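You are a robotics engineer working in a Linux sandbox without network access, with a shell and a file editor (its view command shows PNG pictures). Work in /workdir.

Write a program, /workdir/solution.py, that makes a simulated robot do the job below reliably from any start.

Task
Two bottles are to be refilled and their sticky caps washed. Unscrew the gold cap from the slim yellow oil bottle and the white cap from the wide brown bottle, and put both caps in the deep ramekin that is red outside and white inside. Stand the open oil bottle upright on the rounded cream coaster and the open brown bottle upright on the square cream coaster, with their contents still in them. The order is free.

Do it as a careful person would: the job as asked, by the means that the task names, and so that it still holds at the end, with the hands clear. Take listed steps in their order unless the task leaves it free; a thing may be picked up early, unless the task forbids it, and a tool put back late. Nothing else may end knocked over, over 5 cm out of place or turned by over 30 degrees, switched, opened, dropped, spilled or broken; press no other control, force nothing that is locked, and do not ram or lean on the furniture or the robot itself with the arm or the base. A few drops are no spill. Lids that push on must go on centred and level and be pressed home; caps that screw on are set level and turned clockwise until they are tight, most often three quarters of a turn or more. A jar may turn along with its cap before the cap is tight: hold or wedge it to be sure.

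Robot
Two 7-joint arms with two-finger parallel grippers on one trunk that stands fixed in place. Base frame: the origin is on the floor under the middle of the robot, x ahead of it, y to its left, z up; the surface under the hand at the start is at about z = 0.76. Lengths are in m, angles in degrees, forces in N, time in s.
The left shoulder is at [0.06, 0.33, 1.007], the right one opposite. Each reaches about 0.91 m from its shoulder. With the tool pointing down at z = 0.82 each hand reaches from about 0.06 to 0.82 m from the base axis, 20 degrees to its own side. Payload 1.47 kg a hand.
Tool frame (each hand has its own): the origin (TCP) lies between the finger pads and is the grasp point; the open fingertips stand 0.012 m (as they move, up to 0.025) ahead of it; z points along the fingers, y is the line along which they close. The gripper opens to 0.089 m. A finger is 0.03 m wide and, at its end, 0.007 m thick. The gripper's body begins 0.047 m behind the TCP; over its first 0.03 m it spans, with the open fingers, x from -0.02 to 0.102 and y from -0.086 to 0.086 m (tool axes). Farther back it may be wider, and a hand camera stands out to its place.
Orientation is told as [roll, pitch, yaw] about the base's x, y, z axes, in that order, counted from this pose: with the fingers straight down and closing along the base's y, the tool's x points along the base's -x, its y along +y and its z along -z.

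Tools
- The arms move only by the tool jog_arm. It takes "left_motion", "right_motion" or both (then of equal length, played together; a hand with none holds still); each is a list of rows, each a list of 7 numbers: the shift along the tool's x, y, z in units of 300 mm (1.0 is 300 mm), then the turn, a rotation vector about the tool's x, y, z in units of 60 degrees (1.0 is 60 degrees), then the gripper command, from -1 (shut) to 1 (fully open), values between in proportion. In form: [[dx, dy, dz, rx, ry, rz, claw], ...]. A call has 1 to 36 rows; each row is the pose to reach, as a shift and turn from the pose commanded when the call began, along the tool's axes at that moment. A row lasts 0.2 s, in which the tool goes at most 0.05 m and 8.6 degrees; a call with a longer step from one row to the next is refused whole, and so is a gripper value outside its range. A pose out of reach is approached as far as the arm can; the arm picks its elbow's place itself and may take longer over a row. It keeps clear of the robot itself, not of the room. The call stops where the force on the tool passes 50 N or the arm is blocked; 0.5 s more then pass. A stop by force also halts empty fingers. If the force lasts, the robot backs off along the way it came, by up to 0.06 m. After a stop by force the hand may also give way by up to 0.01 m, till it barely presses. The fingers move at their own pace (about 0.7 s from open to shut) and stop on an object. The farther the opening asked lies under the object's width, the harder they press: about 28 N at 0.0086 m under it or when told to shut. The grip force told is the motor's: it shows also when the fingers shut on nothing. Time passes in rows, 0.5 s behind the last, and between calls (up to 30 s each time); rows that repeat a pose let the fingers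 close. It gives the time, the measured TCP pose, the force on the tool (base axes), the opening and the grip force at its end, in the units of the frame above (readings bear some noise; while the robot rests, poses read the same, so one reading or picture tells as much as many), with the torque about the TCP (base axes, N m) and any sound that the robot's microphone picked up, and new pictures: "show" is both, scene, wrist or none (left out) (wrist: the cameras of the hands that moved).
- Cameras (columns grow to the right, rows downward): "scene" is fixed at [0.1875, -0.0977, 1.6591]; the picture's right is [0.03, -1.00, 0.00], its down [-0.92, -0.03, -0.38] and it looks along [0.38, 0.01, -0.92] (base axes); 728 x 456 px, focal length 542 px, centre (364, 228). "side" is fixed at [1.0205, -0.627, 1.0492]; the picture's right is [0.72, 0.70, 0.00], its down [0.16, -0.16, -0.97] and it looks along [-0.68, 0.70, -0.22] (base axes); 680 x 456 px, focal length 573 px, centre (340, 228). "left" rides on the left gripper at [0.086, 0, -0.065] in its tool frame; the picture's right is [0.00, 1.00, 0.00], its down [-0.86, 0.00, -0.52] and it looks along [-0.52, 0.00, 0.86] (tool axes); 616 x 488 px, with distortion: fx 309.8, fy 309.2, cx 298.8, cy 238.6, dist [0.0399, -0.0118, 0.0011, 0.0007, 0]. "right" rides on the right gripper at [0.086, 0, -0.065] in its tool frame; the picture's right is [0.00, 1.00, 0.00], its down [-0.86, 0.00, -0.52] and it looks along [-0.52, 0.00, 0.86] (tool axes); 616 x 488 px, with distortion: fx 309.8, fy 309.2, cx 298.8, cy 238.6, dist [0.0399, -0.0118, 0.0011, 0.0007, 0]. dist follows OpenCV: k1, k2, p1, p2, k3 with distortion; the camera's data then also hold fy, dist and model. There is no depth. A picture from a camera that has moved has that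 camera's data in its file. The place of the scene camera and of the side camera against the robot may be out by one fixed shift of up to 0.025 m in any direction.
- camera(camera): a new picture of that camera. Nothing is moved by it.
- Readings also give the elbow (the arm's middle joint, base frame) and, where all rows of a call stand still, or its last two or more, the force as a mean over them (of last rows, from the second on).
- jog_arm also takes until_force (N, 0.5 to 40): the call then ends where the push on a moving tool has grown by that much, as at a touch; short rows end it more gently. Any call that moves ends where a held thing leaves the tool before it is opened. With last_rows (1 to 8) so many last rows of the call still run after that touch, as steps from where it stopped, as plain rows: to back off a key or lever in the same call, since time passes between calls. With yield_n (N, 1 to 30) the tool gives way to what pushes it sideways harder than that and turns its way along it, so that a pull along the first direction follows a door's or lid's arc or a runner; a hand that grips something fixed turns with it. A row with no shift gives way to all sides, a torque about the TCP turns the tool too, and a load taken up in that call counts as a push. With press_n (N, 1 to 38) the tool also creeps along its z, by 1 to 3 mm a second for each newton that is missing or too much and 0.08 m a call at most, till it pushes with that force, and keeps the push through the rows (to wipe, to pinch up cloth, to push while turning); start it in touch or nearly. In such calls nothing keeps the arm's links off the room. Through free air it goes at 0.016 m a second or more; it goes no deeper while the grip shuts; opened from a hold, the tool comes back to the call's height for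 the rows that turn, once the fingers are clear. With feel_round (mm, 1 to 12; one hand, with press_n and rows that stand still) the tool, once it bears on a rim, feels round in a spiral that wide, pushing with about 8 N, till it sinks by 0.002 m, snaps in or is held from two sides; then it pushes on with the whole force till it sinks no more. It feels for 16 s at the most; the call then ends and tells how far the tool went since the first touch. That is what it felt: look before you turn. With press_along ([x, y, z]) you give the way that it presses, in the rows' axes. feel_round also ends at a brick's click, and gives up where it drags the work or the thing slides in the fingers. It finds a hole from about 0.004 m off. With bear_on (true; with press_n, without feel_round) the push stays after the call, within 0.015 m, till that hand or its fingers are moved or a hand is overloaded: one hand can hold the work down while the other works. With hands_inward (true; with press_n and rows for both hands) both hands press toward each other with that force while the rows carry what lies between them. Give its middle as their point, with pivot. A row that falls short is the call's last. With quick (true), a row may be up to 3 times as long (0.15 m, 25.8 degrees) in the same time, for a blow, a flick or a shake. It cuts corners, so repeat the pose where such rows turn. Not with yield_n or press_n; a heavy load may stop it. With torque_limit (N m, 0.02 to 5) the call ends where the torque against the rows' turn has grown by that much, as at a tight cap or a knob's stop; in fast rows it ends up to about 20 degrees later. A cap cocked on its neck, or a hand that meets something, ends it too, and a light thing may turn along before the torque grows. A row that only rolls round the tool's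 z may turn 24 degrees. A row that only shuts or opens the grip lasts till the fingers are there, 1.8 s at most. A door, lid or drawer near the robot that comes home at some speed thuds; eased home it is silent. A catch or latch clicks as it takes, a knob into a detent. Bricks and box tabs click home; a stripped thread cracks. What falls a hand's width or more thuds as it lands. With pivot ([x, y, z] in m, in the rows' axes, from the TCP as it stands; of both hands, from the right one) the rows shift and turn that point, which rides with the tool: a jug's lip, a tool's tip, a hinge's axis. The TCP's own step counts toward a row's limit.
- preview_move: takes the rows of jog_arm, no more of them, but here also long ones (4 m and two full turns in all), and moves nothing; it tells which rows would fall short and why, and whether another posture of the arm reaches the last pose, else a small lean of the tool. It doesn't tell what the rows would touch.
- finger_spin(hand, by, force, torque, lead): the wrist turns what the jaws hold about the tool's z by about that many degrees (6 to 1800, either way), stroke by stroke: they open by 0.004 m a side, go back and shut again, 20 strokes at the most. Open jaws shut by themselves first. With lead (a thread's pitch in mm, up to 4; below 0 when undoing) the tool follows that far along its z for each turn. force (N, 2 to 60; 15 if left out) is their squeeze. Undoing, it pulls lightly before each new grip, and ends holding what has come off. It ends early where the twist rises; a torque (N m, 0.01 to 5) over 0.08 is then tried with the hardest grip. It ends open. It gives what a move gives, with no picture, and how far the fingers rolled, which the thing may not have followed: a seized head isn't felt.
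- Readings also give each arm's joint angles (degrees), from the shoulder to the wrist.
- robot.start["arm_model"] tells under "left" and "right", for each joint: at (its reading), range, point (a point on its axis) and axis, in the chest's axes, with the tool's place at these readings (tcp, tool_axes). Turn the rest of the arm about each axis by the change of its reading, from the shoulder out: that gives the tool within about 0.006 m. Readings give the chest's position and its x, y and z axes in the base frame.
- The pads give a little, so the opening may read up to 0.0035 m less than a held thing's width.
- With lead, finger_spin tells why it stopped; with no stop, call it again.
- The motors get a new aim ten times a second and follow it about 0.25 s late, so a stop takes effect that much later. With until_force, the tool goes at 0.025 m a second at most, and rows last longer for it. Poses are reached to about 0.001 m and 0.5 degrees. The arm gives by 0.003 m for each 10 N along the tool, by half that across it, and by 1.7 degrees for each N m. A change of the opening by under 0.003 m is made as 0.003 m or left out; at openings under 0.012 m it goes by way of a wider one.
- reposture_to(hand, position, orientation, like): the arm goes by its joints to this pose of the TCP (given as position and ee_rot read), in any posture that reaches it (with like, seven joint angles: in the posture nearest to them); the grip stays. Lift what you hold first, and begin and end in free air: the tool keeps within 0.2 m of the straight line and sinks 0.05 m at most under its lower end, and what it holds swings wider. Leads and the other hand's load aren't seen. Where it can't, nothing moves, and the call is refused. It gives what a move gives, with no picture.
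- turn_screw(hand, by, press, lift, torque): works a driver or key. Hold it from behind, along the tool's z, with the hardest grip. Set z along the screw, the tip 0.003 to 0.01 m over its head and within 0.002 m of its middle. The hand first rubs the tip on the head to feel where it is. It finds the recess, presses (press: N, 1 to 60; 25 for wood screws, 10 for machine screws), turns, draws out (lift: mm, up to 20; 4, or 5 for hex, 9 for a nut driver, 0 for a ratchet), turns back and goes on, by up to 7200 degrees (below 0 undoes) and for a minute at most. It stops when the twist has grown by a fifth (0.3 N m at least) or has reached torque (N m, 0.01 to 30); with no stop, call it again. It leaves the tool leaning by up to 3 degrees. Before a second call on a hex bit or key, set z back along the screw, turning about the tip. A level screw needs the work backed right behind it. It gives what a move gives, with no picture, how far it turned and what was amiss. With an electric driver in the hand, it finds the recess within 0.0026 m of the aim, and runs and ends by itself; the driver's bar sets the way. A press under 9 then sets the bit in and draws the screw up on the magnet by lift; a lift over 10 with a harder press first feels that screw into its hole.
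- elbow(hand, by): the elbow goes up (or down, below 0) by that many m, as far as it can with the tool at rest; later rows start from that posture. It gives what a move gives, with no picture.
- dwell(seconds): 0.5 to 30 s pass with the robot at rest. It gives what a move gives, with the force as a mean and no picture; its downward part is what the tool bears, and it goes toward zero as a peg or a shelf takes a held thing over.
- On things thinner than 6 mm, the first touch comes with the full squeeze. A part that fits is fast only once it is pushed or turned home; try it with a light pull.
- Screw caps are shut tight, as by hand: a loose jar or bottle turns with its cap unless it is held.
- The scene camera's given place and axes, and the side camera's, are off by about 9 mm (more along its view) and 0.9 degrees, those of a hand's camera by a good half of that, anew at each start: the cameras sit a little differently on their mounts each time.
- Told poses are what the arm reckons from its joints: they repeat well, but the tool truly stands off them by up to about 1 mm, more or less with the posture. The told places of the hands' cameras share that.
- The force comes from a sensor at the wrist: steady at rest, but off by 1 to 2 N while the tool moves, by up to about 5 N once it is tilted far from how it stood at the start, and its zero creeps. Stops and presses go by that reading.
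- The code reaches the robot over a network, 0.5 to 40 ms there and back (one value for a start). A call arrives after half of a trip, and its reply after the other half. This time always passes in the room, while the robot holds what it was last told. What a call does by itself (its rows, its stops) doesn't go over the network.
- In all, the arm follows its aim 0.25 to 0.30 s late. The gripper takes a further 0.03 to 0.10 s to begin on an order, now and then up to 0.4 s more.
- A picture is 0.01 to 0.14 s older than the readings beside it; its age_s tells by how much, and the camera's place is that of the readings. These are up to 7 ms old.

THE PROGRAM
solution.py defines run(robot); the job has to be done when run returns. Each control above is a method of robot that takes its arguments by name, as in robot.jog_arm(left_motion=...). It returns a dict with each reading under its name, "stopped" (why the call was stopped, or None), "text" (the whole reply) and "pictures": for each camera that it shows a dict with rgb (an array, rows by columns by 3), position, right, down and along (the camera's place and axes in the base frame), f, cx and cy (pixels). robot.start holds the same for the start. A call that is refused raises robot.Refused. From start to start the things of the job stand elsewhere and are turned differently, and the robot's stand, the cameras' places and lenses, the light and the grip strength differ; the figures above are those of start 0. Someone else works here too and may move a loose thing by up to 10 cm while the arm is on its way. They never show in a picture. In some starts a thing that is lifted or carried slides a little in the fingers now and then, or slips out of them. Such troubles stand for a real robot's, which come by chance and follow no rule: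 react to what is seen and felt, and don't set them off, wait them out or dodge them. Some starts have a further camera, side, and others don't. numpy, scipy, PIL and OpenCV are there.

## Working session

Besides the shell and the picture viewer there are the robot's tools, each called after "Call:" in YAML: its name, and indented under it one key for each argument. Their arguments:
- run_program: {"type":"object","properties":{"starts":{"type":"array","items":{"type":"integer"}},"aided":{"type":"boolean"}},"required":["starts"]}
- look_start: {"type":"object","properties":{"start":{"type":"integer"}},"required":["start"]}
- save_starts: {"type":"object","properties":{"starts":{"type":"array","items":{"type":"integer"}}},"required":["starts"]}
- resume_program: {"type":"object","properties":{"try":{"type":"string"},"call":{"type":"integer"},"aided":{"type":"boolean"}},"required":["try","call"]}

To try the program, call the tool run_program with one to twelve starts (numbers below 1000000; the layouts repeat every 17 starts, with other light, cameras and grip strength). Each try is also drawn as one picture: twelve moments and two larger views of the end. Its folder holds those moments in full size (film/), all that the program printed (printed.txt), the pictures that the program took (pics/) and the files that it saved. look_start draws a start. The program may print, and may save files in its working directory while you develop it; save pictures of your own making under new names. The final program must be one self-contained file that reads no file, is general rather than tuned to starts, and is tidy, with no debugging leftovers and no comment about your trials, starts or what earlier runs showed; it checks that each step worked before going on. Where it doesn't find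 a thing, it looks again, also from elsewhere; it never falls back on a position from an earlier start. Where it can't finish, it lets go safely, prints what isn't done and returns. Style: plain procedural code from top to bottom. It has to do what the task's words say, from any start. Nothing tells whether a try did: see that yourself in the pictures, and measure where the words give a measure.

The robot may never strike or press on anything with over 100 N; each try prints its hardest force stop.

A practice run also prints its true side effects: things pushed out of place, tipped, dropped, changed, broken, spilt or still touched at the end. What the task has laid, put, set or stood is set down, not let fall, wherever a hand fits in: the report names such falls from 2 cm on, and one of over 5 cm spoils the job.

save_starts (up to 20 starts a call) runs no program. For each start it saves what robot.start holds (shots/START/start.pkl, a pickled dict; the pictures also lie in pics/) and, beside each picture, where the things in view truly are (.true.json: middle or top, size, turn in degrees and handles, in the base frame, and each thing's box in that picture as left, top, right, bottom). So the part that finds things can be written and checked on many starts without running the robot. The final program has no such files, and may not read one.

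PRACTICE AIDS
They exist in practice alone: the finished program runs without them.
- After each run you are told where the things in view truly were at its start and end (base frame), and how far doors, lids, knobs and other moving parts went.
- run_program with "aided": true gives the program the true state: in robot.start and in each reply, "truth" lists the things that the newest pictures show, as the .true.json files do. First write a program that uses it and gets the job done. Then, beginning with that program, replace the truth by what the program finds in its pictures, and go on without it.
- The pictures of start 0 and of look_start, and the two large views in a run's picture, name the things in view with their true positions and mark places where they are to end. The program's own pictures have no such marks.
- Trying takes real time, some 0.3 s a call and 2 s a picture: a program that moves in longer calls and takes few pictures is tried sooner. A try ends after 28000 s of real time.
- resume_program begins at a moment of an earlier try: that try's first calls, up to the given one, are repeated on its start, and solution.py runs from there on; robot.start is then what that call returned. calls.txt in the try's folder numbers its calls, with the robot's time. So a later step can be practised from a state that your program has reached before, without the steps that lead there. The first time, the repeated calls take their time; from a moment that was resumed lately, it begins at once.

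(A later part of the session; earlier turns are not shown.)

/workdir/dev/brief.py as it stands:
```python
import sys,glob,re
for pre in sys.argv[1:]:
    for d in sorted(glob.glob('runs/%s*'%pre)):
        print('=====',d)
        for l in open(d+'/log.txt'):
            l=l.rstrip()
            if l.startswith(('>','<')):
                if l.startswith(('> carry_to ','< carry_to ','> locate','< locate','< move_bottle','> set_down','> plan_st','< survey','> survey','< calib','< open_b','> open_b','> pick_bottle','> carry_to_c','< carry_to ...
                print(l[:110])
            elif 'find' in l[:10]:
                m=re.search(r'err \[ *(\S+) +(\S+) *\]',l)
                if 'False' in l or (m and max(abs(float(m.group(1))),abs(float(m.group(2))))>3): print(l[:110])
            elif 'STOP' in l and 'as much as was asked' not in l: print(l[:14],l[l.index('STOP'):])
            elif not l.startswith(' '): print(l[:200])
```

Call:
run_program:
  starts: [0,1,2,3]
  aided: true

```text
start 0: the program ran to its end; ended at 344 s after 188 calls; force stops 0; side effects: none; picture: runs/008_start0/film.png
truly, at the start (base frame, m): oil bottle middle [0.621, 0.071, 0.816], turned -26.0 degrees; lid middle [0.621, 0.071, 0.868], turned -26.0 degrees; ramekin middle [0.494, -0.141, 0.783], turned -24.0 degrees; vitamin bottle middle [0.722, 0.059, 0.823], turned -96.0 degrees; lid middle [0.722, 0.059, 0.88], turned -96.0 degrees; round clay coaster middle [0.69, -0.223, 0.764], turned -30.0 degrees; square clay coaster middle [0.473, -0.269, 0.764], turned 164.0 degrees; used paper towel middle [0.394, 0.247, 0.765], its own corners [[0.346, 0.277, 0.763], [0.392, 0.19, 0.765], [0.442, 0.216, 0.763], [0.397, 0.304, 0.764]], 100% lying open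; wheel speed dial middle [0.462, 0.331, 0.799], turned to 0.0 degrees (shut 0.0, open 180.0); used paper towel middle [0.384, 0.271, 0.77], its own corners [[0.34, 0.333, 0.769], [0.402, 0.195, 0.768], [0.429, 0.209, 0.771], [0.367, 0.347, 0.771]], 90% lying open; wheel head middle [0.458, 0.396, 0.841], turned -90.0 degrees; clear plastic film middle [0.438, 0.051, 0.773], its own corners [[0.354, 0.121, 0.76], [0.341, 0.001, 0.76], [0.522, -0.019, 0.76], [0.536, 0.098, 0.76]], 99% lying open; cardboard box middle [0.476, 0.336, 0.801], turned -71.0 degrees; clay mould tube middle [0.571, 0.245, 0.784], turned -90.0 degrees; clear parts tray middle [0.436, 0.045, 0.769], turned -90.0 degrees; splash pan middle [0.458, 0.396, 0.827], turned -79.0 degrees
truly, at the end (base frame, m): oil bottle middle [0.689, -0.222, 0.824], turned -52.0 degrees; lid middle [0.492, -0.139, 0.795], turned -44.0 degrees; ramekin middle [0.494, -0.139, 0.783], turned -24.0 degrees; vitamin bottle middle [0.47, -0.27, 0.831], turned -118.0 degrees; lid middle [0.494, -0.137, 0.777], turned -145.0 degrees; round clay coaster middle [0.69, -0.223, 0.764], turned -30.0 degrees; square clay coaster middle [0.473, -0.269, 0.764], turned 164.0 degrees; wheel head middle [0.458, 0.396, 0.841], turned -90.0 degrees; vitamin tablet middle [0.455, -0.274, 0.774], turned -112.0 degrees; splash pan middle [0.458, 0.396, 0.827], turned -79.0 degrees; vitamin tablet middle [0.471, -0.27, 0.774], turned -112.0 degrees; vitamin tablet middle [0.471, -0.284, 0.774], turned -113.0 degrees; vitamin tablet middle [0.485, -0.279, 0.774], turned -112.0 degrees; mini pottery wheel middle [0.458, 0.396, 0.796], turned -79.0 degrees; wheel speed dial middle [0.462, 0.331, 0.799], turned to 0.0 degrees (shut 0.0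, open 180.0); smeared foil scrap middle [0.341, 0.379, 0.764], its own corners [[0.319, 0.407, 0.763], [0.325, 0.347, 0.763], [0.363, 0.351, 0.763], [0.357, 0.411, 0.763]], 100% lying open
truly, parts that move: wheel speed dial turns from 0 (shut) to 180 (open) degrees: 0 at the start, 0 to 0 on the way, 0 at the end; power station handle turns from 0 (shut) to 90 (open) degrees: 80 at the start, 80 to 80 on the way, 80 at the end; tea light carton lid turns from 0 (shut) to 170 (open) degrees: -0 at the start, -0 to -0 on the way, -0 at the end

start 1: the program ran to its end; ended at 348 s after 193 calls; force stops 0; side effects: none; picture: runs/008_start1/film.png
truly, at the start (base frame, m): oil bottle middle [0.579, 0.08, 0.816], turned -102.0 degrees; lid middle [0.579, 0.08, 0.868], turned -102.0 degrees; ramekin middle [0.55, -0.055, 0.783], turned -70.0 degrees; vitamin bottle middle [0.672, 0.059, 0.823], turned -96.0 degrees; lid middle [0.672, 0.059, 0.88], turned -96.0 degrees; round clay coaster middle [0.405, -0.075, 0.764], turned -80.0 degrees; square clay coaster middle [0.742, -0.216, 0.764], turned 54.0 degrees; wheel head middle [0.408, 0.396, 0.841], turned -90.0 degrees; wheel speed dial middle [0.412, 0.331, 0.799], turned to 0.0 degrees (shut 0.0, open 180.0); splash pan middle [0.408, 0.396, 0.827], turned -79.0 degrees; cardboard box middle [0.426, 0.336, 0.801], turned -71.0 degrees; clay press cap middle [0.596, 0.333, 0.848], turned -71.0 degrees; clay mould tube middle [0.521, 0.245, 0.784], turned -90.0 degrees; torn foil strip middle [0.594, 0.312, 0.832], turned -90.0 degrees; used paper towel middle [0.334, 0.271, 0.77], its own corners [[0.29, 0.333, 0.769], [0.352, 0.195, 0.768], [0.379, 0.209, 0.771], [0.317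, 0.347, 0.771]], 90% lying open; used paper towel middle [0.344, 0.247, 0.765], its own corners [[0.296, 0.277, 0.763], [0.342, 0.19, 0.765], [0.392, 0.216, 0.763], [0.347, 0.304, 0.764]], 100% lying open
truly, at the end (base frame, m): oil bottle middle [0.403, -0.077, 0.824], turned -101.0 degrees; lid middle [0.548, -0.057, 0.795], turned -135.0 degrees; ramekin middle [0.55, -0.055, 0.783], turned -71.0 degrees; vitamin bottle middle [0.737, -0.214, 0.831], turned -118.0 degrees; lid middle [0.549, -0.056, 0.777], turned -160.0 degrees; round clay coaster middle [0.405, -0.075, 0.764], turned -80.0 degrees; square clay coaster middle [0.742, -0.216, 0.764], turned 54.0 degrees; wheel head middle [0.408, 0.396, 0.841], turned -90.0 degrees; splash pan middle [0.408, 0.396, 0.827], turned -79.0 degrees; mini pottery wheel middle [0.408, 0.396, 0.796], turned -79.0 degrees; wheel speed dial middle [0.412, 0.331, 0.799], turned to 0.0 degrees (shut 0.0, open 180.0); clay lump middle [0.571, 0.423, 0.86]; cardboard box middle [0.426, 0.336, 0.801], turned -71.0 degrees; clay comb middle [0.34, 0.394, 0.764], turned -90.0 degrees; smeared foil scrap middle [0.291, 0.379, 0.764], its own corners [[0.269, 0.407, 0.763], [0.275, 0.347, 0.763], [0.313, 0.351, 0.763], [0.307, 0.411, 0.763]], 100% lying open; bowl shaping guide middle [0.381, 0.331, 0.767], turned -90.0 degrees
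truly, parts that move: wheel speed dial turns from 0 (shut) to 180 (open) degrees: 0 at the start, 0 to 0 on the way, 0 at the end; tea light carton lid turns from 0 (shut) to 170 (open) degrees: -0 at the start, -0 to -0 on the way, -0 at the end

start 2: the program ran to its end; ended at 333 s after 179 calls; force stops 0; side effects: none; picture: runs/008_start2/film.png
truly, at the start (base frame, m): oil bottle middle [0.566, 0.084, 0.816], turned -26.0 degrees; lid middle [0.566, 0.084, 0.868], turned -26.0 degrees; ramekin middle [0.329, -0.117, 0.783], turned 74.0 degrees; vitamin bottle middle [0.689, -0.153, 0.823], turned -168.0 degrees; lid middle [0.689, -0.153, 0.88], turned -168.0 degrees; round clay coaster middle [0.443, -0.339, 0.764], turned -137.0 degrees; square clay coaster middle [0.728, -0.272, 0.764], turned -5.0 degrees; clay mould tube middle [0.521, 0.245, 0.784], turned -90.0 degrees; clear plastic film middle [0.388, 0.051, 0.773], its own corners [[0.304, 0.121, 0.76], [0.291, 0.001, 0.76], [0.472, -0.019, 0.76], [0.486, 0.098, 0.76]], 99% lying open; clear parts tray middle [0.386, 0.045, 0.769], turned -90.0 degrees; torn foil strip middle [0.594, 0.312, 0.832], turned -90.0 degrees; wheel speed dial middle [0.412, 0.331, 0.799], turned to 0.0 degrees (shut 0.0, open 180.0); instruction leaflet middle [0.377, 0.039, 0.76], its own corners [[0.288, 0.097, 0.76], [0.308, -0.041, 0.76], [0.466, -0.018, 0.76], [0.446, 0.12, 0.76]], 100% lying open; clay press cap middle [0.596, 0.333, 0.848], turned -71.0 degrees; used paper towel middle [0.344, 0.247, 0.765], its own corners [[0.296, 0.277, 0.763], [0.342, 0.19, 0.765], [0.392, 0.216, 0.763], [0.347, 0.304, 0.764]], 100% lying open; clay press middle [0.538, 0.271, 0.788], turned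 -71.0 degrees
truly, at the end (base frame, m): oil bottle middle [0.441, -0.341, 0.824], turned -67.0 degrees; lid middle [0.33, -0.118, 0.795], turned -73.0 degrees; ramekin middle [0.331, -0.117, 0.783], turned 73.0 degrees; vitamin bottle middle [0.727, -0.271, 0.831], turned 179.0 degrees; lid middle [0.33, -0.118, 0.777], turned 156.0 degrees; round clay coaster middle [0.443, -0.339, 0.764], turned -137.0 degrees; square clay coaster middle [0.728, -0.272, 0.764], turned -5.0 degrees; wheel head middle [0.408, 0.396, 0.841], turned -90.0 degrees; splash pan middle [0.408, 0.396, 0.827], turned -79.0 degrees; mini pottery wheel middle [0.408, 0.396, 0.796], turned -79.0 degrees; power station handle middle [0.493, 0.67, 0.964], turned to 80.0 degrees (shut 0.0, open 90.0); wheel speed dial middle [0.412, 0.331, 0.799], turned to 0.0 degrees (shut 0.0, open 180.0); small paintbrush middle [0.463, 0.671, 0.91], turned 3.0 degrees; clay lump middle [0.571, 0.423, 0.86]; cardboard box middle [0.426, 0.336, 0.801], turned -71.0 degrees; clay comb middle [0.34, 0.394, 0.764], turned -90.0 degrees
truly, parts that move: wheel speed dial turns from 0 (shut) to 180 (open) degrees: 0 at the start, 0 to 0 on the way, 0 at the end; power station handle turns from 0 (shut) to 90 (open) degrees: 80 at the start, 80 to 80 on the way, 80 at the end; tea light carton lid turns from 0 (shut) to 170 (open) degrees: -0 at the start, -0 to -0 on the way, -0 at the end

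start 3: the program ran to its end; ended at 366 s after 195 calls; force stops 0; side effects: none; picture: runs/008_start3/film.png
truly, at the start (base frame, m): oil bottle middle [0.64, 0.12, 0.816], turned -90.0 degrees; lid middle [0.64, 0.12, 0.868], turned -90.0 degrees; ramekin middle [0.65, 0.007, 0.783], turned -14.0 degrees; vitamin bottle middle [0.772, 0.059, 0.823], turned -96.0 degrees; lid middle [0.772, 0.059, 0.88], turned -96.0 degrees; round clay coaster middle [0.767, -0.168, 0.764], turned 88.0 degrees; square clay coaster middle [0.724, -0.274, 0.764], turned -42.0 degrees; used paper towel middle [0.434, 0.271, 0.77], its own corners [[0.39, 0.333, 0.769], [0.452, 0.195, 0.768], [0.479, 0.209, 0.771], [0.417, 0.347, 0.771]], 90% lying open; used paper towel middle [0.444, 0.247, 0.765], its own corners [[0.396, 0.277, 0.763], [0.442, 0.19, 0.765], [0.492, 0.216, 0.763], [0.447, 0.304, 0.764]], 100% lying open; wheel head middle [0.508, 0.396, 0.841], turned -90.0 degrees; wheel speed dial middle [0.512, 0.331, 0.799], turned to 0.0 degrees (shut 0.0, open 180.0); clear plastic film middle [0.488, 0.051, 0.773], its own corners [[0.404, 0.121, 0.76], [0.391, 0.001, 0.76], [0.572, -0.019, 0.76], [0.586, 0.098, 0.76]], 99% lying open; vase shaping guide middle [0.466, 0.317, 0.767], turned -90.0 degrees; splash pan middle [0.508, 0.396, 0.827], turned -79.0 degrees; clear parts tray middle [0.486, 0.045, 0.769], turned -90.0 degrees; instruction leaflet middle [0.477, 0.039, 0.76], its own corners [[0.388, 0.097, 0.76], [0.408, -0.041, 0.76], [0.566, -0.018, 0.76], [0.546, 0.12, 0.76]], 100% lying open
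truly, at the end (base frame, m): oil bottle middle [0.766, -0.168, 0.824], turned -113.0 degrees; lid middle [0.651, 0.004, 0.795], turned -150.0 degrees; ramekin middle [0.652, 0.005, 0.783], turned -14.0 degrees; vitamin bottle middle [0.722, -0.274, 0.831], turned -120.0 degrees; lid middle [0.66, -0.007, 0.777], turned -142.0 degrees; round clay coaster middle [0.767, -0.168, 0.764], turned 88.0 degrees; square clay coaster middle [0.724, -0.274, 0.764], turned -42.0 degrees; wheel head middle [0.508, 0.396, 0.841], turned -90.0 degrees; splash pan middle [0.508, 0.396, 0.827], turned -79.0 degrees; smeared foil scrap middle [0.391, 0.379, 0.764], its own corners [[0.369, 0.407, 0.763], [0.375, 0.347, 0.763], [0.413, 0.351, 0.763], [0.407, 0.411, 0.763]], 100% lying open; mini pottery wheel middle [0.508, 0.396, 0.796], turned -79.0 degrees; clay comb middle [0.44, 0.394, 0.764], turned -90.0 degrees; wheel speed dial middle [0.512, 0.331, 0.799], turned to 0.0 degrees (shut 0.0, open 180.0); bowl shaping guide middle [0.481, 0.331, 0.767], turned -90.0 degrees; vase shaping guide middle [0.466, 0.317, 0.767], turned -90.0 degrees; orange paint pot middle [0.539, 0.685, 0.917], turned -90.0 degrees
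truly, parts that move: wheel speed dial turns from 0 (shut) to 180 (open) degrees: 0 at the start, 0 to 0 on the way, 0 at the end; tea light carton lid turns from 0 (shut) to 170 (open) degrees: -0 at the start, -0 to -0 on the way, -0 at the end
```

```bash
cd /workdir && python3 dev/brief.py 008_
```

```text
===== runs/008_start0
< plan_station ([0.4723, -0.2689], (-30.44, [57.3415, -5.6923, 2.7105, 123.3644, -77.4342, 25.7382, -87.7974])
> move_bottle brown bottle [0.4723, -0.2689]
    find square coaster 1 False [0.472, -0.2686]
< set_down -0.001094
< plan_station ([0.4709, -0.268], (-30.5, [57.4977, -5.9804, 2.6205, 123.6664, -77.4522, 25.7447, -87.7648]))
> steady brown bottle -30.5 [57.4977, -5.9804, 2.6205, 123.6664, -77.4522, 25.7447, -87.7648]
    find ramekin 1 False [0.4934, -0.1421]
> unscrew brown bottle -30.5
< unscrew True
> put_cap_in_ramekin white cap
< put_cap_in_ramekin None
> stand_on_coaster brown bottle
    find brown bottle 1 False [0.4703, -0.2682]
    find brown bottle 1 False [0.4703, -0.2682]
    find brown bottle 1 True [0.4656, -0.266] err [-4.4  4. ]
< stand_on_coaster None
< plan_station ([0.6895, -0.2226], (-66.27, [47.8652, 15.1112, -12.3143, 99.4264, 74.7464, 28.7488, 93.9821]))
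> move_bottle oil bottle [0.6895, -0.2226]
    find round coaster 1 False [0.6889, -0.2223]
< set_down 0.0001155
< plan_station ([0.6889, -0.2223], (-66.28, [47.8439, 14.9844, -12.2609, 99.5828, 74.7625, 28.7136, 93.928]))
> move_bottle oil bottle [0.6889, -0.2223]
    find round coaster 1 False [0.69, -0.2224]
< set_down 0.0003913
< plan_station ([0.6908, -0.2232], (-66.24, [47.9455, 15.3823, -12.4731, 99.0935, 74.7249, 28.8336, 94.0934]))
> steady oil bottle -66.24 [47.9455, 15.3823, -12.4731, 99.0935, 74.7249, 28.8336, 94.0934]
> unscrew oil bottle -66.24
< unscrew True
> put_cap_in_ramekin gold cap
< put_cap_in_ramekin None
> stand_on_coaster oil bottle
< stand_on_coaster None
real time 960.1343541145325 cpu 76.702634531
===== runs/008_start1
< plan_station ([0.68, -0.14], (-2.164, [38.1982, 6.6658, 9.1644, 108.5439, -73.6458, 40.4349, -85.4796]))
> move_bottle brown bottle [0.68, -0.14]
< set_down 0.0002356
< plan_station ([0.6797, -0.14], (-2.178, [38.2227, 6.6213, 9.1534, 108.5963, -73.6467, 40.43, -85.4679]))
> steady brown bottle -2.178 [38.2227, 6.6213, 9.1534, 108.5963, -73.6467, 40.43, -85.4679]
    find ramekin 1 False [0.5503, -0.0554]
> unscrew brown bottle -2.178
< unscrew True
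> put_cap_in_ramekin white cap
< put_cap_in_ramekin None
> stand_on_coaster brown bottle
> move_bottle brown bottle [0.742, -0.2171]
    find brown bottle 1 True [0.6847, -0.1412] err [4.7 0.8]
    find square coaster 1 False [0.7416, -0.2164]
< set_down -0.0001354
< stand_on_coaster None
< plan_station ([0.4, -0.16], (-40.24, [53.6648, -34.2114, -0.3379, 150.6136, -69.9837, 12.2014, -103.9463]))
> move_bottle oil bottle [0.4, -0.16]
< set_down 0.0007483
< plan_station ([0.4023, -0.1597], (-30.05, [62.1047, -32.223, 0.5957, 147.0742, -72.1253, 29.1203, -92.2494])
> steady oil bottle -30.05 [62.1047, -32.223, 0.5957, 147.0742, -72.1253, 29.1203, -92.2494]
    find ramekin 1 False [0.5488, -0.056]
> unscrew oil bottle -30.05
< unscrew True
> put_cap_in_ramekin gold cap
< put_cap_in_ramekin None
> stand_on_coaster oil bottle
> move_bottle oil bottle [0.4048, -0.0757]
    find round coaster 1 False [0.4047, -0.0764]
< set_down 0.0006709
< stand_on_coaster None
real time 1068.6261277198792 cpu 79.989612338
===== runs/008_start2
< plan_station ([0.64, -0.32], (-23.26, [39.328, 21.8289, 16.2131, 90.8938, -74.1684, 31.1612, -97.1935]))
> move_bottle brown bottle [0.64, -0.32]
< set_down -0.001154
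< plan_station ([0.6397, -0.3203], (-23.29, [39.3541, 21.8341, 16.2164, 90.8873, -74.1685, 31.1633, -97.1958])
> steady brown bottle -23.29 [39.3541, 21.8341, 16.2164, 90.8873, -74.1685, 31.1633, -97.1958]
> unscrew brown bottle -23.29
< unscrew True
> put_cap_in_ramekin white cap
< put_cap_in_ramekin None
> stand_on_coaster brown bottle
> move_bottle brown bottle [0.7283, -0.2726]
    find square coaster 1 False [0.7279, -0.2729]
< set_down -0.0002804
< stand_on_coaster None
< plan_station ([0.4436, -0.3395], (-35.19, [58.7909, 2.4417, 5.8524, 114.3113, -76.2251, 26.0732, -89.749]))
> move_bottle oil bottle [0.4436, -0.3395]
    find round coaster 1 False [0.4428, -0.3391]
< set_down 0.0004463
< plan_station ([0.4405, -0.342], (-35.48, [59.034, 2.5596, 5.9035, 114.1776, -76.2093, 26.085, -89.7801]))
> steady oil bottle -35.48 [59.034, 2.5596, 5.9035, 114.1776, -76.2093, 26.085, -89.7801]
    find ramekin 1 False [0.3291, -0.1177]
> unscrew oil bottle -35.48
< unscrew True
> put_cap_in_ramekin gold cap
< put_cap_in_ramekin None
> stand_on_coaster oil bottle
< stand_on_coaster None
real time 972.7156274318695 cpu 72.457138009
===== runs/008_start3
< plan_station ([0.66, -0.2], (-16.46, [37.7253, 7.8639, 8.4801, 108.0637, -75.565, 26.8651, -91.3244]))
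> move_bottle brown bottle [0.66, -0.2]
< set_down 2.774e-05
< plan_station ([0.6594, -0.2006], (-16.52, [37.7911, 7.8541, 8.474, 108.0752, -75.5659, 26.8631, -91.3213]))
> steady brown bottle -16.52 [37.7911, 7.8541, 8.474, 108.0752, -75.5659, 26.8631, -91.3213]
    find ramekin 1 True [0.6493, 0.0104] err [-0.7  3.4]
> unscrew brown bottle -16.52
< unscrew True
> put_cap_in_ramekin white cap
< put_cap_in_ramekin None
> stand_on_coaster brown bottle
> move_bottle brown bottle [0.7242, -0.2743]
    find square coaster 1 False [0.7239, -0.2748]
< set_down 0.0003973
< stand_on_coaster None
< plan_station ([0.68, -0.16], (-13.32, [35.5119, 5.9416, 7.414, 110.3068, -75.7865, 26.5253, -90.7239]))
> move_bottle oil bottle [0.68, -0.16]
< set_down -0.001119
< plan_station ([0.6762, -0.1612], (-13.56, [35.9175, 5.5271, 7.2251, 110.7881, -75.8446, 26.4623, -90.5946]))
> steady oil bottle -13.56 [35.9175, 5.5271, 7.2251, 110.7881, -75.8446, 26.4623, -90.5946]
    find oil bottle 1 True [0.6754, -0.1631] err [-0.6 -3.1]
> unscrew oil bottle -13.56
< unscrew True
> put_cap_in_ramekin gold cap
< put_cap_in_ramekin None
> stand_on_coaster oil bottle
> move_bottle oil bottle [0.7674, -0.1685]
    find round coaster 1 False [0.7671, -0.1686]
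< set_down 0.001055
< stand_on_coaster None
real time 1083.7029299736023 cpu 77.854321861
```

View /workdir/runs/008_start3/film.png

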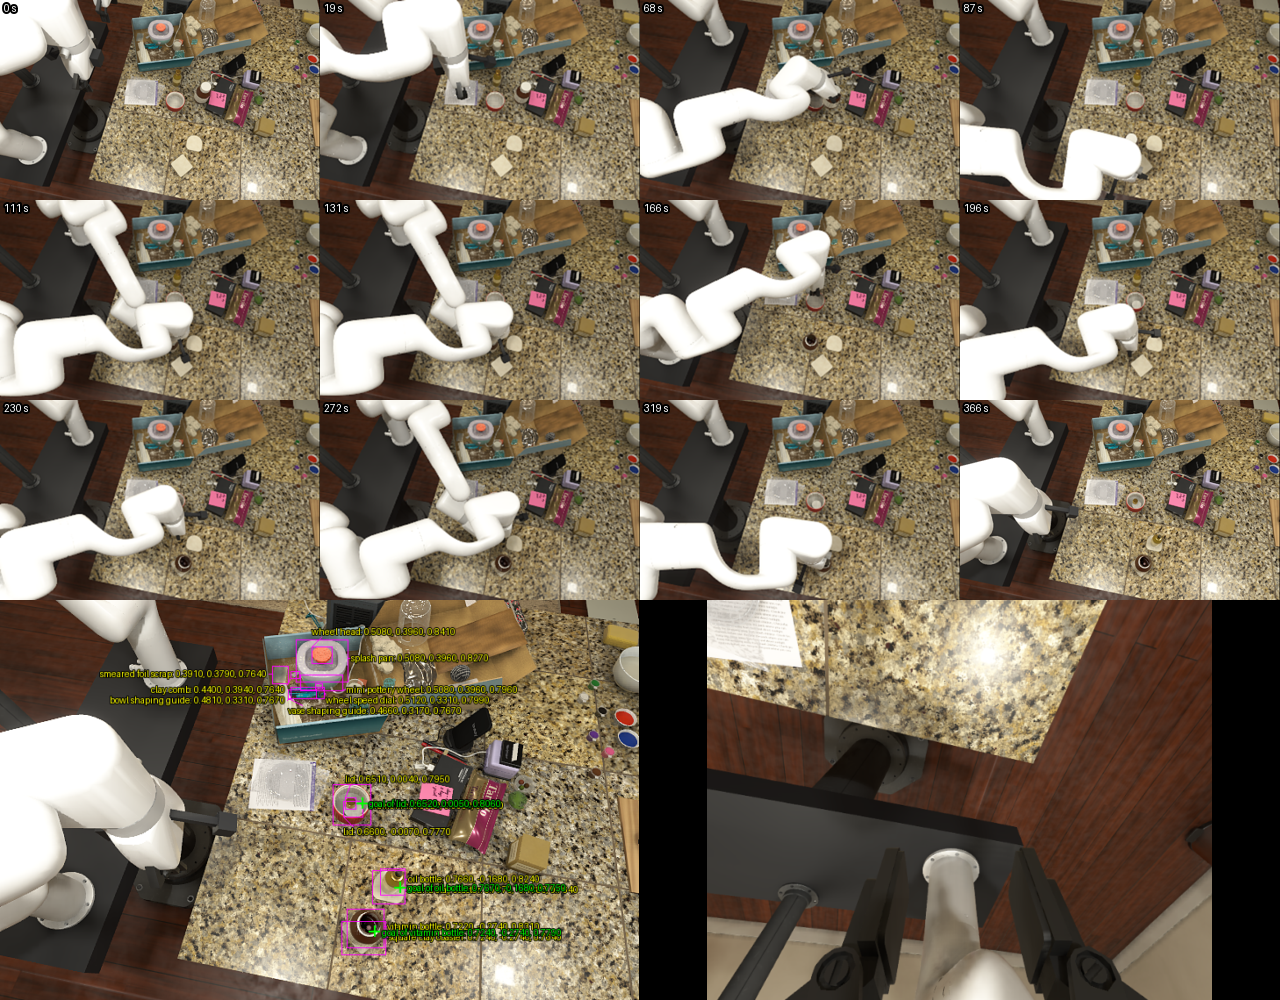

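```bash
cd /workdir && for s in 3 1; do awk '/> put_cap_in_ramekin/{f=1} f{print} /< put_cap_in_ramekin/{f=0}' runs/008_start$s/log.txt | grep -v cand | sed -e 's/ q \[[^]]*\]//' -e 's/jog_arm right//' | cut -c1-150; done | head -90
```

```text
> put_cap_in_ramekin white cap
  #75 t=166.3  [0.6223, -0.0043, 0.9494] [0.1, 0.2, -150.0] w 0.0439 27.4 F [-0.2, 0.1, 0.3] Tz 0.01   
      TRUTH white cap [0.637, -0.328, 0.971] -> [0.623, -0.004, 0.931] tilt 0
  #76 t=167.8  [0.6225, -0.0034, 0.92] [-0.1, 0.0, -150.0] w 0.0439 27.5 F [-0.4, 0.3, 0.3] Tz 0.01   
      TRUTH white cap [0.623, -0.004, 0.931] -> [0.623, -0.003, 0.902] tilt 0
  #77 camera right
    find ramekin 1 True [0.65, 0.006] err [ 0. -1.]
  #78 t=170.8  [0.6494, 0.0051, 0.8452] [-0.1, 0.0, -150.0] w 0.0439 27.7 F [-0.4, 0.4, 0.3] Tz 0.02   
      TRUTH white cap [0.623, -0.003, 0.902] -> [0.649, 0.006, 0.827] tilt 0
  #79 t=174.6  [0.6498, 0.0052, 0.7982] [-0.1, -0.1, -150.0] w 0.0439 27.6 F [-0.4, 0.3, 0.5] Tz -0.01 {'until_force': 3}  
      TRUTH white cap [0.649, 0.006, 0.827] -> [0.65, 0.005, 0.78] tilt 0
  #80 t=175.9  [0.6496, 0.0051, 0.798] [-0.1, -0.1, -150.0] w 0.0497 0.1 F [-0.3, 0.2, -1.4] Tz 0.0   
  #81 t=177.7  [0.6499, 0.006, 0.8218] [-0.1, 0.0, -150.0] w 0.0497 0.0 F [-0.2, 0.3, -1.9] Tz 0.01   
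      TRUTH ramekin [0.65, 0.006, 0.783] -> [0.65, 0.007, 0.807] tilt 0
      TRUTH white cap [0.65, 0.005, 0.778] -> [0.65, 0.005, 0.801] tilt 0
  #82 t=179.1  [0.6504, 0.006, 0.8222] [-0.1, 0.0, -150.0] w 0.0396 0.0 F [-0.2, 0.2, 0.2] Tz 0.0   
      TRUTH ramekin [0.65, 0.007, 0.807] -> [0.652, 0.005, 0.783] tilt 0
      TRUTH white cap [0.65, 0.005, 0.801] -> [0.66, -0.007, 0.777] tilt 0
  #83 t=180.2  [0.6495, 0.0062, 0.8799] [-0.1, 0.0, -150.0] w 0.0396 0.1 F [-0.7, -0.2, 0.4] Tz -0.01   
< put_cap_in_ramekin None
> put_cap_in_ramekin gold cap
  #164 t=323.4  [0.6273, -0.0076, 0.9503] [-0.1, 0.0, -150.5] w 0.0231 28.1 F [-0.2, 0.3, 0.5] Tz 0.03   
      TRUTH gold cap [0.654, -0.289, 0.97] -> [0.627, -0.008, 0.931] tilt 0
  #165 t=324.3  [0.6275, -0.007, 0.9195] [-0.1, 0.0, -150.4] w 0.0231 27.7 F [0.0, -0.2, 0.1] Tz 0.01   
      TRUTH gold cap [0.627, -0.008, 0.931] -> [0.627, -0.007, 0.901] tilt 0
  #166 camera right
    find ramekin 1 True [0.652, 0.0043] err [ 0.  -0.7]
  #167 t=326.4  [0.651, 0.004, 0.8465] [-0.1, 0.1, -150.5] w 0.0231 27.9 F [-0.3, 0.3, 0.2] Tz 0.0   
      TRUTH gold cap [0.627, -0.007, 0.901] -> [0.65, 0.004, 0.827] tilt 0
  #168 t=329.7  [0.651, 0.0042, 0.8139] [-0.1, 0.0, -150.5] w 0.0231 28.1 F [-0.4, 0.1, 0.5] Tz 0.01 {'until_force': 3} STOP stopped in row 13 (right 
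      TRUTH gold cap [0.65, 0.004, 0.827] -> [0.651, 0.004, 0.795] tilt 0
  #169 t=331.0  [0.651, 0.0042, 0.8139] [-0.1, 0.0, -150.5] w 0.0293 0.1 F [-0.3, 0.0, 0.2] Tz 0.01   
  #170 t=332.8  [0.6511, 0.0041, 0.836] [-0.1, 0.1, -150.5] w 0.0296 0.0 F [-0.3, 0.0, 0.2] Tz 0.0   
  #171 t=334.2  [0.6511, 0.0041, 0.8361] [-0.1, 0.1, -150.5] w 0.0185 0.1 F [-0.3, -0.1, 0.0] Tz 0.01   
  #172 t=335.1  [0.6503, 0.0045, 0.8788] [-0.1, 0.1, -150.4] w 0.0185 0.0 F [0.0, 0.1, -0.1] Tz 0.0   
< put_cap_in_ramekin None
> put_cap_in_ramekin white cap
  #74 t=154.8  [0.5236, -0.0702, 0.9477] [0.2, 0.0, -150.8] w 0.0445 27.9 F [0.4, -0.1, 0.0] Tz 0.01   
      TRUTH white cap [0.657, -0.268, 0.971] -> [0.524, -0.07, 0.929] tilt 0
  #75 t=155.6  [0.5234, -0.0696, 0.9182] [0.2, 0.0, -150.8] w 0.0445 27.8 F [0.2, 0.1, -0.2] Tz 0.0   
      TRUTH white cap [0.524, -0.07, 0.929] -> [0.524, -0.069, 0.9] tilt 0
  #76 camera right
    find ramekin 1 True [0.5488, -0.056] err [-1.2 -1. ]
  #77 t=157.7  [0.5485, -0.0551, 0.8456] [0.2, 0.0, -150.9] w 0.0445 27.7 F [0.2, -0.3, 0.0] Tz 0.01   
      TRUTH white cap [0.524, -0.069, 0.9] -> [0.549, -0.055, 0.828] tilt 0
  #78 t=161.5  [0.549, -0.0561, 0.7987] [0.2, 0.0, -150.9] w 0.0445 27.8 F [0.2, -0.1, 0.2] Tz 0.0 {'until_force': 3}  
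      TRUTH white cap [0.549, -0.055, 0.828] -> [0.549, -0.056, 0.781] tilt 0
  #79 t=162.8  [0.5489, -0.0562, 0.7985] [0.1, 0.0, -150.9] w 0.0486 0.2 F [-0.1, 0.0, 0.0] Tz 0.0   
      TRUTH white cap [0.549, -0.056, 0.781] -> [0.549, -0.056, 0.777] tilt 0
  #80 t=164.6  [0.5488, -0.0559, 0.819] [0.2, 0.0, -150.9] w 0.0486 0.2 F [0.0, -0.2, -2.1] Tz 0.0   
      TRUTH ramekin [0.55, -0.056, 0.783] -> [0.55, -0.055, 0.804] tilt 0
      TRUTH white cap [0.549, -0.056, 0.777] -> [0.55, -0.056, 0.798] tilt 0
  #81 t=166.0  [0.5491, -0.0562, 0.8198] [0.2, 0.0, -150.9] w 0.0395 0.0 F [0.2, -0.1, 0.2] Tz 0.01   
      TRUTH ramekin [0.55, -0.055, 0.804] -> [0.55, -0.055, 0.783] tilt 0
      TRUTH white cap [0.55, -0.056, 0.798] -> [0.549, -0.056, 0.777] tilt 0
  #82 t=167.1  [0.5486, -0.0563, 0.8781] [0.2, 0.1, -150.9] w 0.0395 0.1 F [0.4, -0.4, 0.3] Tz 0.02   
< put_cap_in_ramekin None
> put_cap_in_ramekin gold cap
  #162 t=305.3  [0.5222, -0.0708, 0.9487] [0.0, 0.1, -150.7] w 0.0236 28.2 F [0.1, 0.0, 0.0] Tz 0.02   
      TRUTH gold cap [0.379, -0.287, 0.971] -> [0.522, -0.071, 0.931] tilt 0
  #163 t=306.3  [0.5222, -0.0707, 0.9187] [0.0, 0.1, -150.6] w 0.0236 28.0 F [0.4, 0.0, 0.1] Tz 0.0   
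      TRUTH gold cap [0.522, -0.071, 0.931] -> [0.522, -0.071, 0.901] tilt 0
  #164 camera right
    find ramekin 1 True [0.5491, -0.0565] err [-0.9 -1.5]
  #165 t=308.6  [0.5493, -0.0562, 0.8446] [0.0, 0.1, -150.6] w 0.0236 27.9 F [0.3, 0.1, 0.1] Tz 0.01   
      TRUTH gold cap [0.522, -0.071, 0.901] -> [0.549, -0.056, 0.827] tilt 0
  #166 t=311.7  [0.5484, -0.0566, 0.8126] [0.0, 0.0, -150.6] w 0.0236 28.0 F [0.3, 0.2, 0.4] Tz 0.01 {'until_force': 3} STOP stopped in row 13 (right 
      TRUTH gold cap [0.549, -0.056, 0.827] -> [0.548, -0.057, 0.795] tilt 0
  #167 t=313.1  [0.5495, -0.0564, 0.8123] [0.0, 0.0, -150.6] w 0.0285 0.1 F [0.1, 0.0, 0.0] Tz 0.0   
  #168 t=314.9  [0.5494, -0.0562, 0.8345] [0.0, 0.1, -150.6] w 0.0285 0.0 F [0.4, -0.1, 0.1] Tz 0.0   
  #169 t=316.2  [0.5494, -0.0562, 0.8345] [0.0, 0.1, -150.6] w 0.0182 0.0 F [0.4, -0.1, 0.1] Tz 0.0   
  #170 t=317.2  [0.5491, -0.0569, 0.8786] [0.0, 0.1, -150.6] w 0.0182 0.0 F [0.2, 0.1, -0.1] Tz 0.0   
< put_cap_in_ramekin None
```

```bash
cd /workdir && awk '/> unscrew/{f=1} f{print} /< unscrew/{f=0}' runs/008_start3/log.txt | grep -v cand | sed -e 's/ q \[[^]]*\]//' -e 's/jog_arm right//' | cut -c1-130 | head -90; cat dev/pm.py dev/mont.py
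```

```text
> unscrew brown bottle -16.52
  #38 t=103.2  [0.6595, -0.1998, 0.9735] [0.0, -0.2, 163.8] w 0.0653 0.1 F [-0.4, 0.2, 0.2] Tz 0.02   
  #39 t=105.0  [0.6592, -0.1992, 0.9432] [0.1, -0.2, 123.6] w 0.0653 0.0 F [-0.3, 0.4, 0.2] Tz 0.01   
  #40 camera right
    find brown bottle 1 True [0.6597, -0.1999] err [0.7 0.1]
  #41 t=108.1  [0.6595, -0.1993, 0.8984] [0.1, -0.2, 123.7] w 0.0572 0.1 F [-0.3, 0.0, 0.1] Tz 0.01 {'until_force': 4}  
  #42 t=109.1 dwell right [0.6596, -0.1992, 0.8988] [0.0, -0.2, 123.7] w 0.0572 0.0 F [-0.2, 0.0, 0.2] Tz 0.01   
  #43 t=110.7  [0.6591, -0.1996, 0.899] [0.2, -0.2, 123.6] w 0.0445 27.3 F [-1.6, 0.2, 0.8] Tz -0.01   
  #44 t=113.4  [0.6595, -0.1995, 0.8999] [0.2, -0.4, -156.4] w 0.0445 27.9 F [-2.3, 0.0, 0.4] Tz -0.03   
  #45 t=114.4  [0.6596, -0.1994, 0.9027] [0.3, -0.4, -156.4] w 0.0445 27.5 F [-1.4, -0.9, -3.6] Tz 0.0   
      TRUTH brown bottle [0.659, -0.199, 0.823] -> [0.66, -0.199, 0.826] tilt 0
      TRUTH white cap [0.659, -0.199, 0.881] -> [0.659, -0.199, 0.884] tilt 0
  #46 t=115.4 dwell right [0.6597, -0.1992, 0.903] [0.3, -0.3, -156.4] w 0.0445 27.3 F [-1.3, -1.2, -3.7] Tz -0.01   
  #47 t=116.4  [0.6595, -0.1993, 0.8998] [0.2, -0.3, -156.4] w 0.0445 27.9 F [-1.4, -0.5, -0.4] Tz -0.04   
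      TRUTH brown bottle [0.66, -0.199, 0.826] -> [0.659, -0.199, 0.823] tilt 0
      TRUTH white cap [0.66, -0.199, 0.884] -> [0.659, -0.199, 0.881] tilt 0
  #48 t=117.8  [0.6596, -0.1991, 0.8992] [0.3, 0.1, -156.4] w 0.0572 0.0 F [-0.3, 0.1, 0.5] Tz 0.02   
  #49 t=119.3  [0.6597, -0.199, 0.899] [0.1, 0.0, 123.5] w 0.0572 0.0 F [-0.5, 0.1, 0.3] Tz 0.02   
  #50 t=120.9  [0.6592, -0.1993, 0.8993] [0.3, 0.0, 123.5] w 0.0439 27.8 F [-1.2, -0.5, 0.5] Tz 0.0   
  #51 t=123.6  [0.6594, -0.1992, 0.9004] [0.2, -0.3, -156.6] w 0.0439 27.4 F [-2.2, -0.2, 0.3] Tz -0.01   
  #52 t=124.6  [0.6598, -0.1993, 0.9038] [0.4, -0.3, -156.7] w 0.0439 27.6 F [-1.2, -0.9, -3.7] Tz 0.01   
      TRUTH brown bottle [0.659, -0.199, 0.823] -> [0.66, -0.2, 0.827] tilt 0
      TRUTH white cap [0.659, -0.199, 0.882] -> [0.66, -0.199, 0.885] tilt 0
  #53 t=125.6 dwell right [0.6597, -0.1995, 0.9036] [0.2, -0.2, -156.2] w 0.0439 27.9 F [-1.4, -1.0, -3.7] Tz -0.03   
  #54 t=126.6  [0.6594, -0.1994, 0.9003] [0.1, -0.3, -156.2] w 0.0439 27.7 F [-1.8, -0.2, -1.1] Tz -0.03   
      TRUTH brown bottle [0.66, -0.199, 0.826] -> [0.659, -0.199, 0.823] tilt 0
      TRUTH white cap [0.66, -0.199, 0.885] -> [0.659, -0.199, 0.882] tilt 0
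  #55 t=128.0  [0.6597, -0.1989, 0.9002] [0.2, 0.2, -156.2] w 0.0572 0.1 F [-0.1, 0.2, 0.5] Tz 0.0   
  #56 t=129.5  [0.6595, -0.1989, 0.9001] [0.2, -0.1, 123.3] w 0.0572 0.1 F [-0.2, 0.0, 0.5] Tz 0.02   
  #57 t=131.3  [0.6593, -0.1993, 0.9008] [0.3, 0.0, 123.4] w 0.0439 28.4 F [-1.0, -0.5, 0.7] Tz 0.01   
  #58 t=134.1  [0.6594, -0.1994, 0.9014] [0.0, -0.3, -156.6] w 0.0439 28.0 F [-2.3, -0.5, 1.8] Tz -0.01   
  #59 t=135.0  [0.6592, -0.1995, 0.9043] [0.2, -0.2, -156.6] w 0.0439 27.9 F [-1.0, -1.0, -3.1] Tz 0.02   
      TRUTH brown bottle [0.659, -0.199, 0.823] -> [0.659, -0.199, 0.826] tilt 0
      TRUTH white cap [0.659, -0.199, 0.883] -> [0.659, -0.199, 0.886] tilt 0
  #60 t=136.0 dwell right [0.6594, -0.1993, 0.9047] [0.2, -0.2, -156.6] w 0.0439 28.0 F [-1.0, -1.4, -3.5] Tz 0.02   
  #61 t=137.0  [0.6594, -0.199, 0.9014] [0.0, -0.2, -156.6] w 0.0439 27.7 F [-1.8, -0.6, 0.4] Tz 0.0   
      TRUTH brown bottle [0.66, -0.199, 0.826] -> [0.659, -0.199, 0.823] tilt 0
      TRUTH white cap [0.66, -0.199, 0.886] -> [0.659, -0.199, 0.883] tilt 0
  #62 t=138.4  [0.6596, -0.1986, 0.9009] [0.0, -0.2, -156.1] w 0.0568 0.1 F [-0.2, 0.1, 0.4] Tz 0.01   
  #63 t=139.9  [0.6595, -0.1992, 0.9008] [0.3, 0.1, 123.3] w 0.0568 0.0 F [-0.4, 0.1, 0.1] Tz 0.01   
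  #64 t=141.3  [0.6596, -0.1991, 0.9011] [0.5, 0.1, 123.4] w 0.0439 28.2 F [-2.1, -0.3, 0.9] Tz 0.0   
  #65 t=144.1  [0.6598, -0.1993, 0.902] [0.1, -0.3, -156.6] w 0.0439 27.2 F [-1.4, -0.2, 0.4] Tz 0.01   
  #66 t=145.1  [0.6592, -0.1991, 0.9073] [0.2, -0.2, -156.6] w 0.0439 28.1 F [-0.2, 0.1, 0.0] Tz 0.0   
      TRUTH white cap [0.66, -0.199, 0.884] -> [0.659, -0.199, 0.889] tilt 0
  #67 t=146.1 dwell right [0.6592, -0.1991, 0.9071] [0.2, -0.2, -156.6] w 0.0439 28.1 F [-0.2, 0.3, 0.0] Tz 0.01   
  #68 t=148.8  [0.6595, -0.199, 0.9267] [0.2, -0.2, -156.6] w 0.0439 27.7 F [-0.1, 0.3, 0.2] Tz 0.01 {'until_force': 4}  
      TRUTH white cap [0.659, -0.199, 0.889] -> [0.66, -0.199, 0.908] tilt 0
< unscrew True
> unscrew oil bottle -13.56
  #127 t=261.5  [0.6748, -0.1629, 0.962] [0.0, -0.2, 166.7] w 0.0445 0.0 F [-0.8, 0.0, -0.2] Tz 0.03   
  #128 t=263.3  [0.6751, -0.1632, 0.9326] [0.1, -0.2, 126.7] w 0.0445 0.1 F [-0.5, 0.0, 0.4] Tz 0.01   
  #129 camera right
    find oil bottle 1 True [0.6771, -0.1606] err [ 1.1 -0.6]
  #130 t=266.4  [0.6769, -0.1605, 0.8877] [0.1, -0.2, 126.9] w 0.0364 0.1 F [-0.4, 0.3, 0.5] Tz 0.02 {'until_force': 4}  
  #131 t=267.4 dwell right [0.6768, -0.1605, 0.8878] [0.0, -0.2, 126.9] w 0.0364 0.0 F [-0.4, 0.2, 0.4] Tz 0.01   
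  #132 t=269.0  [0.6766, -0.1607, 0.8878] [0.1, -0.1, 126.9] w 0.0237 27.9 F [-1.2, -0.3, 0.5] Tz 0.01   
  #133 t=271.8  [0.6765, -0.1603, 0.8886] [0.1, 0.0, -153.4] w 0.0237 27.7 F [0.0, 0.4, 0.6] Tz 0.0   
  #134 t=272.7  [0.6766, -0.1608, 0.8901] [0.1, -0.1, -153.5] w 0.0237 27.9 F [-0.2, -0.1, -6.0] Tz 0.01   
  #135 t=273.7 dwell right [0.677, -0.1606, 0.891] [0.2, -0.1, -153.5] w 0.0237 27.5 F [-0.6, 0.0, -6.3] Tz 0.01   
  #136 t=274.7  [0.6767, -0.1603, 0.8884] [0.1, -0.1, -153.5] w 0.0237 28.1 F [-1.3, 0.4, -1.0] Tz 0.03   
      TRUTH oil bottle [0.677, -0.161, 0.819] -> [0.677, -0.16, 0.816] tilt 0
      TRUTH gold cap [0.677, -0.161, 0.872] -> [0.677, -0.16, 0.869] tilt 0
  #137 t=276.1  [0.6766, -0.1603, 0.8884] [0.1, -0.1, -153.5] w 0.0356 0.0 F [-0.3, 0.1, 0.3] Tz 0.02   
  #138 t=277.8  [0.6767, -0.1606, 0.8879] [0.0, -0.1, 126.7] w 0.0356 0.1 F [-0.3, 0.2, 0.3] Tz 0.01   
  #139 t=279.2  [0.6765, -0.1608, 0.8879] [0.1, -0.1, 126.7] w 0.0231 27.6 F [-1.0, -0.2, 0.4] Tz -0.01   
  #140 t=281.9  [0.6763, -0.1603, 0.8888] [0.1, 0.0, -153.5] w 0.0231 27.6 F [0.0, 0.5, 0.6] Tz 0.0   
  #141 t=282.9  [0.6762, -0.1607, 0.8909] [0.2, -0.1, -153.6] w 0.0231 27.9 F [0.6, -0.4, -7.0] Tz 0.01   
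  #142 t=283.9 dwell right [0.6765, -0.1605, 0.8917] [0.2, 0.0, -153.6] w 0.0231 27.8 F [0.4, -0.7, -7.4] Tz 0.01   
  #143 t=284.9  [0.677, -0.1599, 0.889] [0.1, -0.1, -153.5] w 0.0231 27.9 F [-0.6, 0.4, -3.0] Tz 0.01   
      TRUTH gold cap [0.676, -0.161, 0.873] -> [0.676, -0.16, 0.87] tilt 0
  #144 t=286.3  [0.677, -0.161, 0.889] [0.1, -0.1, -153.5] w 0.0356 0.1 F [-0.2, 0.1, 0.0] Tz 0.01   
  #145 t=287.8  [0.6769, -0.161, 0.8888] [0.0, 0.1, 126.4] w 0.0356 0.0 F [-0.1, 0.2, 0.4] Tz 0.01   
  #146 t=289.2  [0.6766, -0.1607, 0.8888] [0.0, 0.0, 126.4] w 0.0231 27.6 F [-0.6, 0.3, 0.4] Tz 0.01   
  #147 t=292.0  [0.6762, -0.1604, 0.8896] [0.0, 0.1, -153.4] w 0.0231 28.3 F [0.3, 0.1, 0.4] Tz -0.01   
  #148 t=292.9  [0.6766, -0.1609, 0.8921] [0.1, 0.0, -153.4] w 0.0231 28.1 F [-0.2, 0.1, -6.9] Tz 0.0   
      TRUTH oil bottle [0.676, -0.16, 0.816] -> [0.676, -0.161, 0.819] tilt 0
  #149 t=293.9 dwell right [0.6769, -0.1608, 0.8926] [0.1, 0.1, -153.4] w 0.0231 27.7 F [-0.5, 0.0, -7.4] Tz 0.01   
  #150 t=294.9  [0.677, -0.1601, 0.8895] [0.0, 0.1, -153.4] w 0.0231 28.3 F [-1.5, 0.4, -1.8] Tz 0.0   
      TRUTH oil bottle [0.677, -0.161, 0.819] -> [0.677, -0.16, 0.816] tilt 0
      TRUTH gold cap [0.677, -0.161, 0.874] -> [0.677, -0.16, 0.871] tilt 0
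  #151 t=296.3  [0.6767, -0.1605, 0.8899] [0.0, 0.1, -153.4] w 0.0356 0.0 F [-0.4, 0.1, 0.3] Tz 0.0   
  #152 t=298.0  [0.6771, -0.1606, 0.8899] [0.1, -0.1, 126.5] w 0.0356 0.1 F [-0.3, 0.0, 0.0] Tz 0.01   
  #153 t=299.6  [0.677, -0.1608, 0.89] [0.1, -0.1, 126.6] w 0.0231 27.3 F [-1.1, -0.5, 0.1] Tz 0.01   
  #154 t=302.3  [0.6767, -0.1606, 0.8905] [0.0, 0.2, -153.4] w 0.0231 28.3 F [0.1, 0.5, 0.1] Tz 0.02   
  #155 t=303.3  [0.6765, -0.1604, 0.8962] [0.0, 0.2, -153.4] w 0.0231 27.3 F [-0.4, 0.1, 0.1] Tz 0.01   
      TRUTH gold cap [0.676, -0.161, 0.872] -> [0.676, -0.16, 0.877] tilt 0
  #156 t=304.3 dwell right [0.6764, -0.1604, 0.8958] [0.0, 0.1, -153.4] w 0.0231 28.1 F [-0.4, 0.1, 0.1] Tz 0.01   
  #157 t=306.3  [0.6766, -0.1605, 0.9157] [0.0, 0.2, -153.4] w 0.0231 27.8 F [-0.4, 0.1, 0.2] Tz 0.0 {'until_force': 4}  
      TRUTH gold cap [0.676, -0.161, 0.877] -> [0.676, -0.16, 0.897] tilt 0
< unscrew True
import sys,glob,numpy as np,cv2
sys.path.insert(0,'dev')
from mont import mont
from PIL import Image
run=sys.argv[1]; sel=sys.argv[2:]
fs=[f for f in sorted(glob.glob(f'runs/{run}*/pics/*.png')) if (not sel and 'side' not in f and '/000' not in f) or any(f.split('/')[-1].startswith(s) for s in sel)]
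ims=[]
for f in fs:
    i=np.array(Image.open(f).convert('RGB')); 
    if len(fs)>6: i=cv2.resize(i,None,fx=.65,fy=.65,interpolation=cv2.INTER_AREA)
    cv2.putText(i,f.split('/')[-1],(5,20),0,0.6,(0,255,0),2); ims.append(i)
Image.fromarray(mont(ims,4 if len(fs)>6 else 3 if len(fs)>4 else 2)).save('view/a.png')
import pickle, numpy as np, sys, cv2
from PIL import Image
def mont(ims, cols):
    h=max(i.shape[0] for i in ims); w=max(i.shape[1] for i in ims)
    rows=(len(ims)+cols-1)//cols
    M=np.zeros((rows*h,cols*w,3),np.uint8)
    for k,i in enumerate(ims):
        M[k//cols*h:k//cols*h+i.shape[0],k%cols*w:k%cols*w+i.shape[1]]=i
    return M
if __name__=='__main__':
    for g,S in enumerate([range(0,6),range(6,12),range(12,17)]):
        ims=[]
        for s in S:
            d=pickle.load(open(f'shots/{s}/start.pkl','rb'))
            im=d['pictures']['scene']['rgb'].copy()
            cv2.putText(im,str(s),(10,30),0,1,(0,255,0),2)
            ims.append(im)
        Image.fromarray(mont(ims,2)).save(f'view/scene{g}.png')
```

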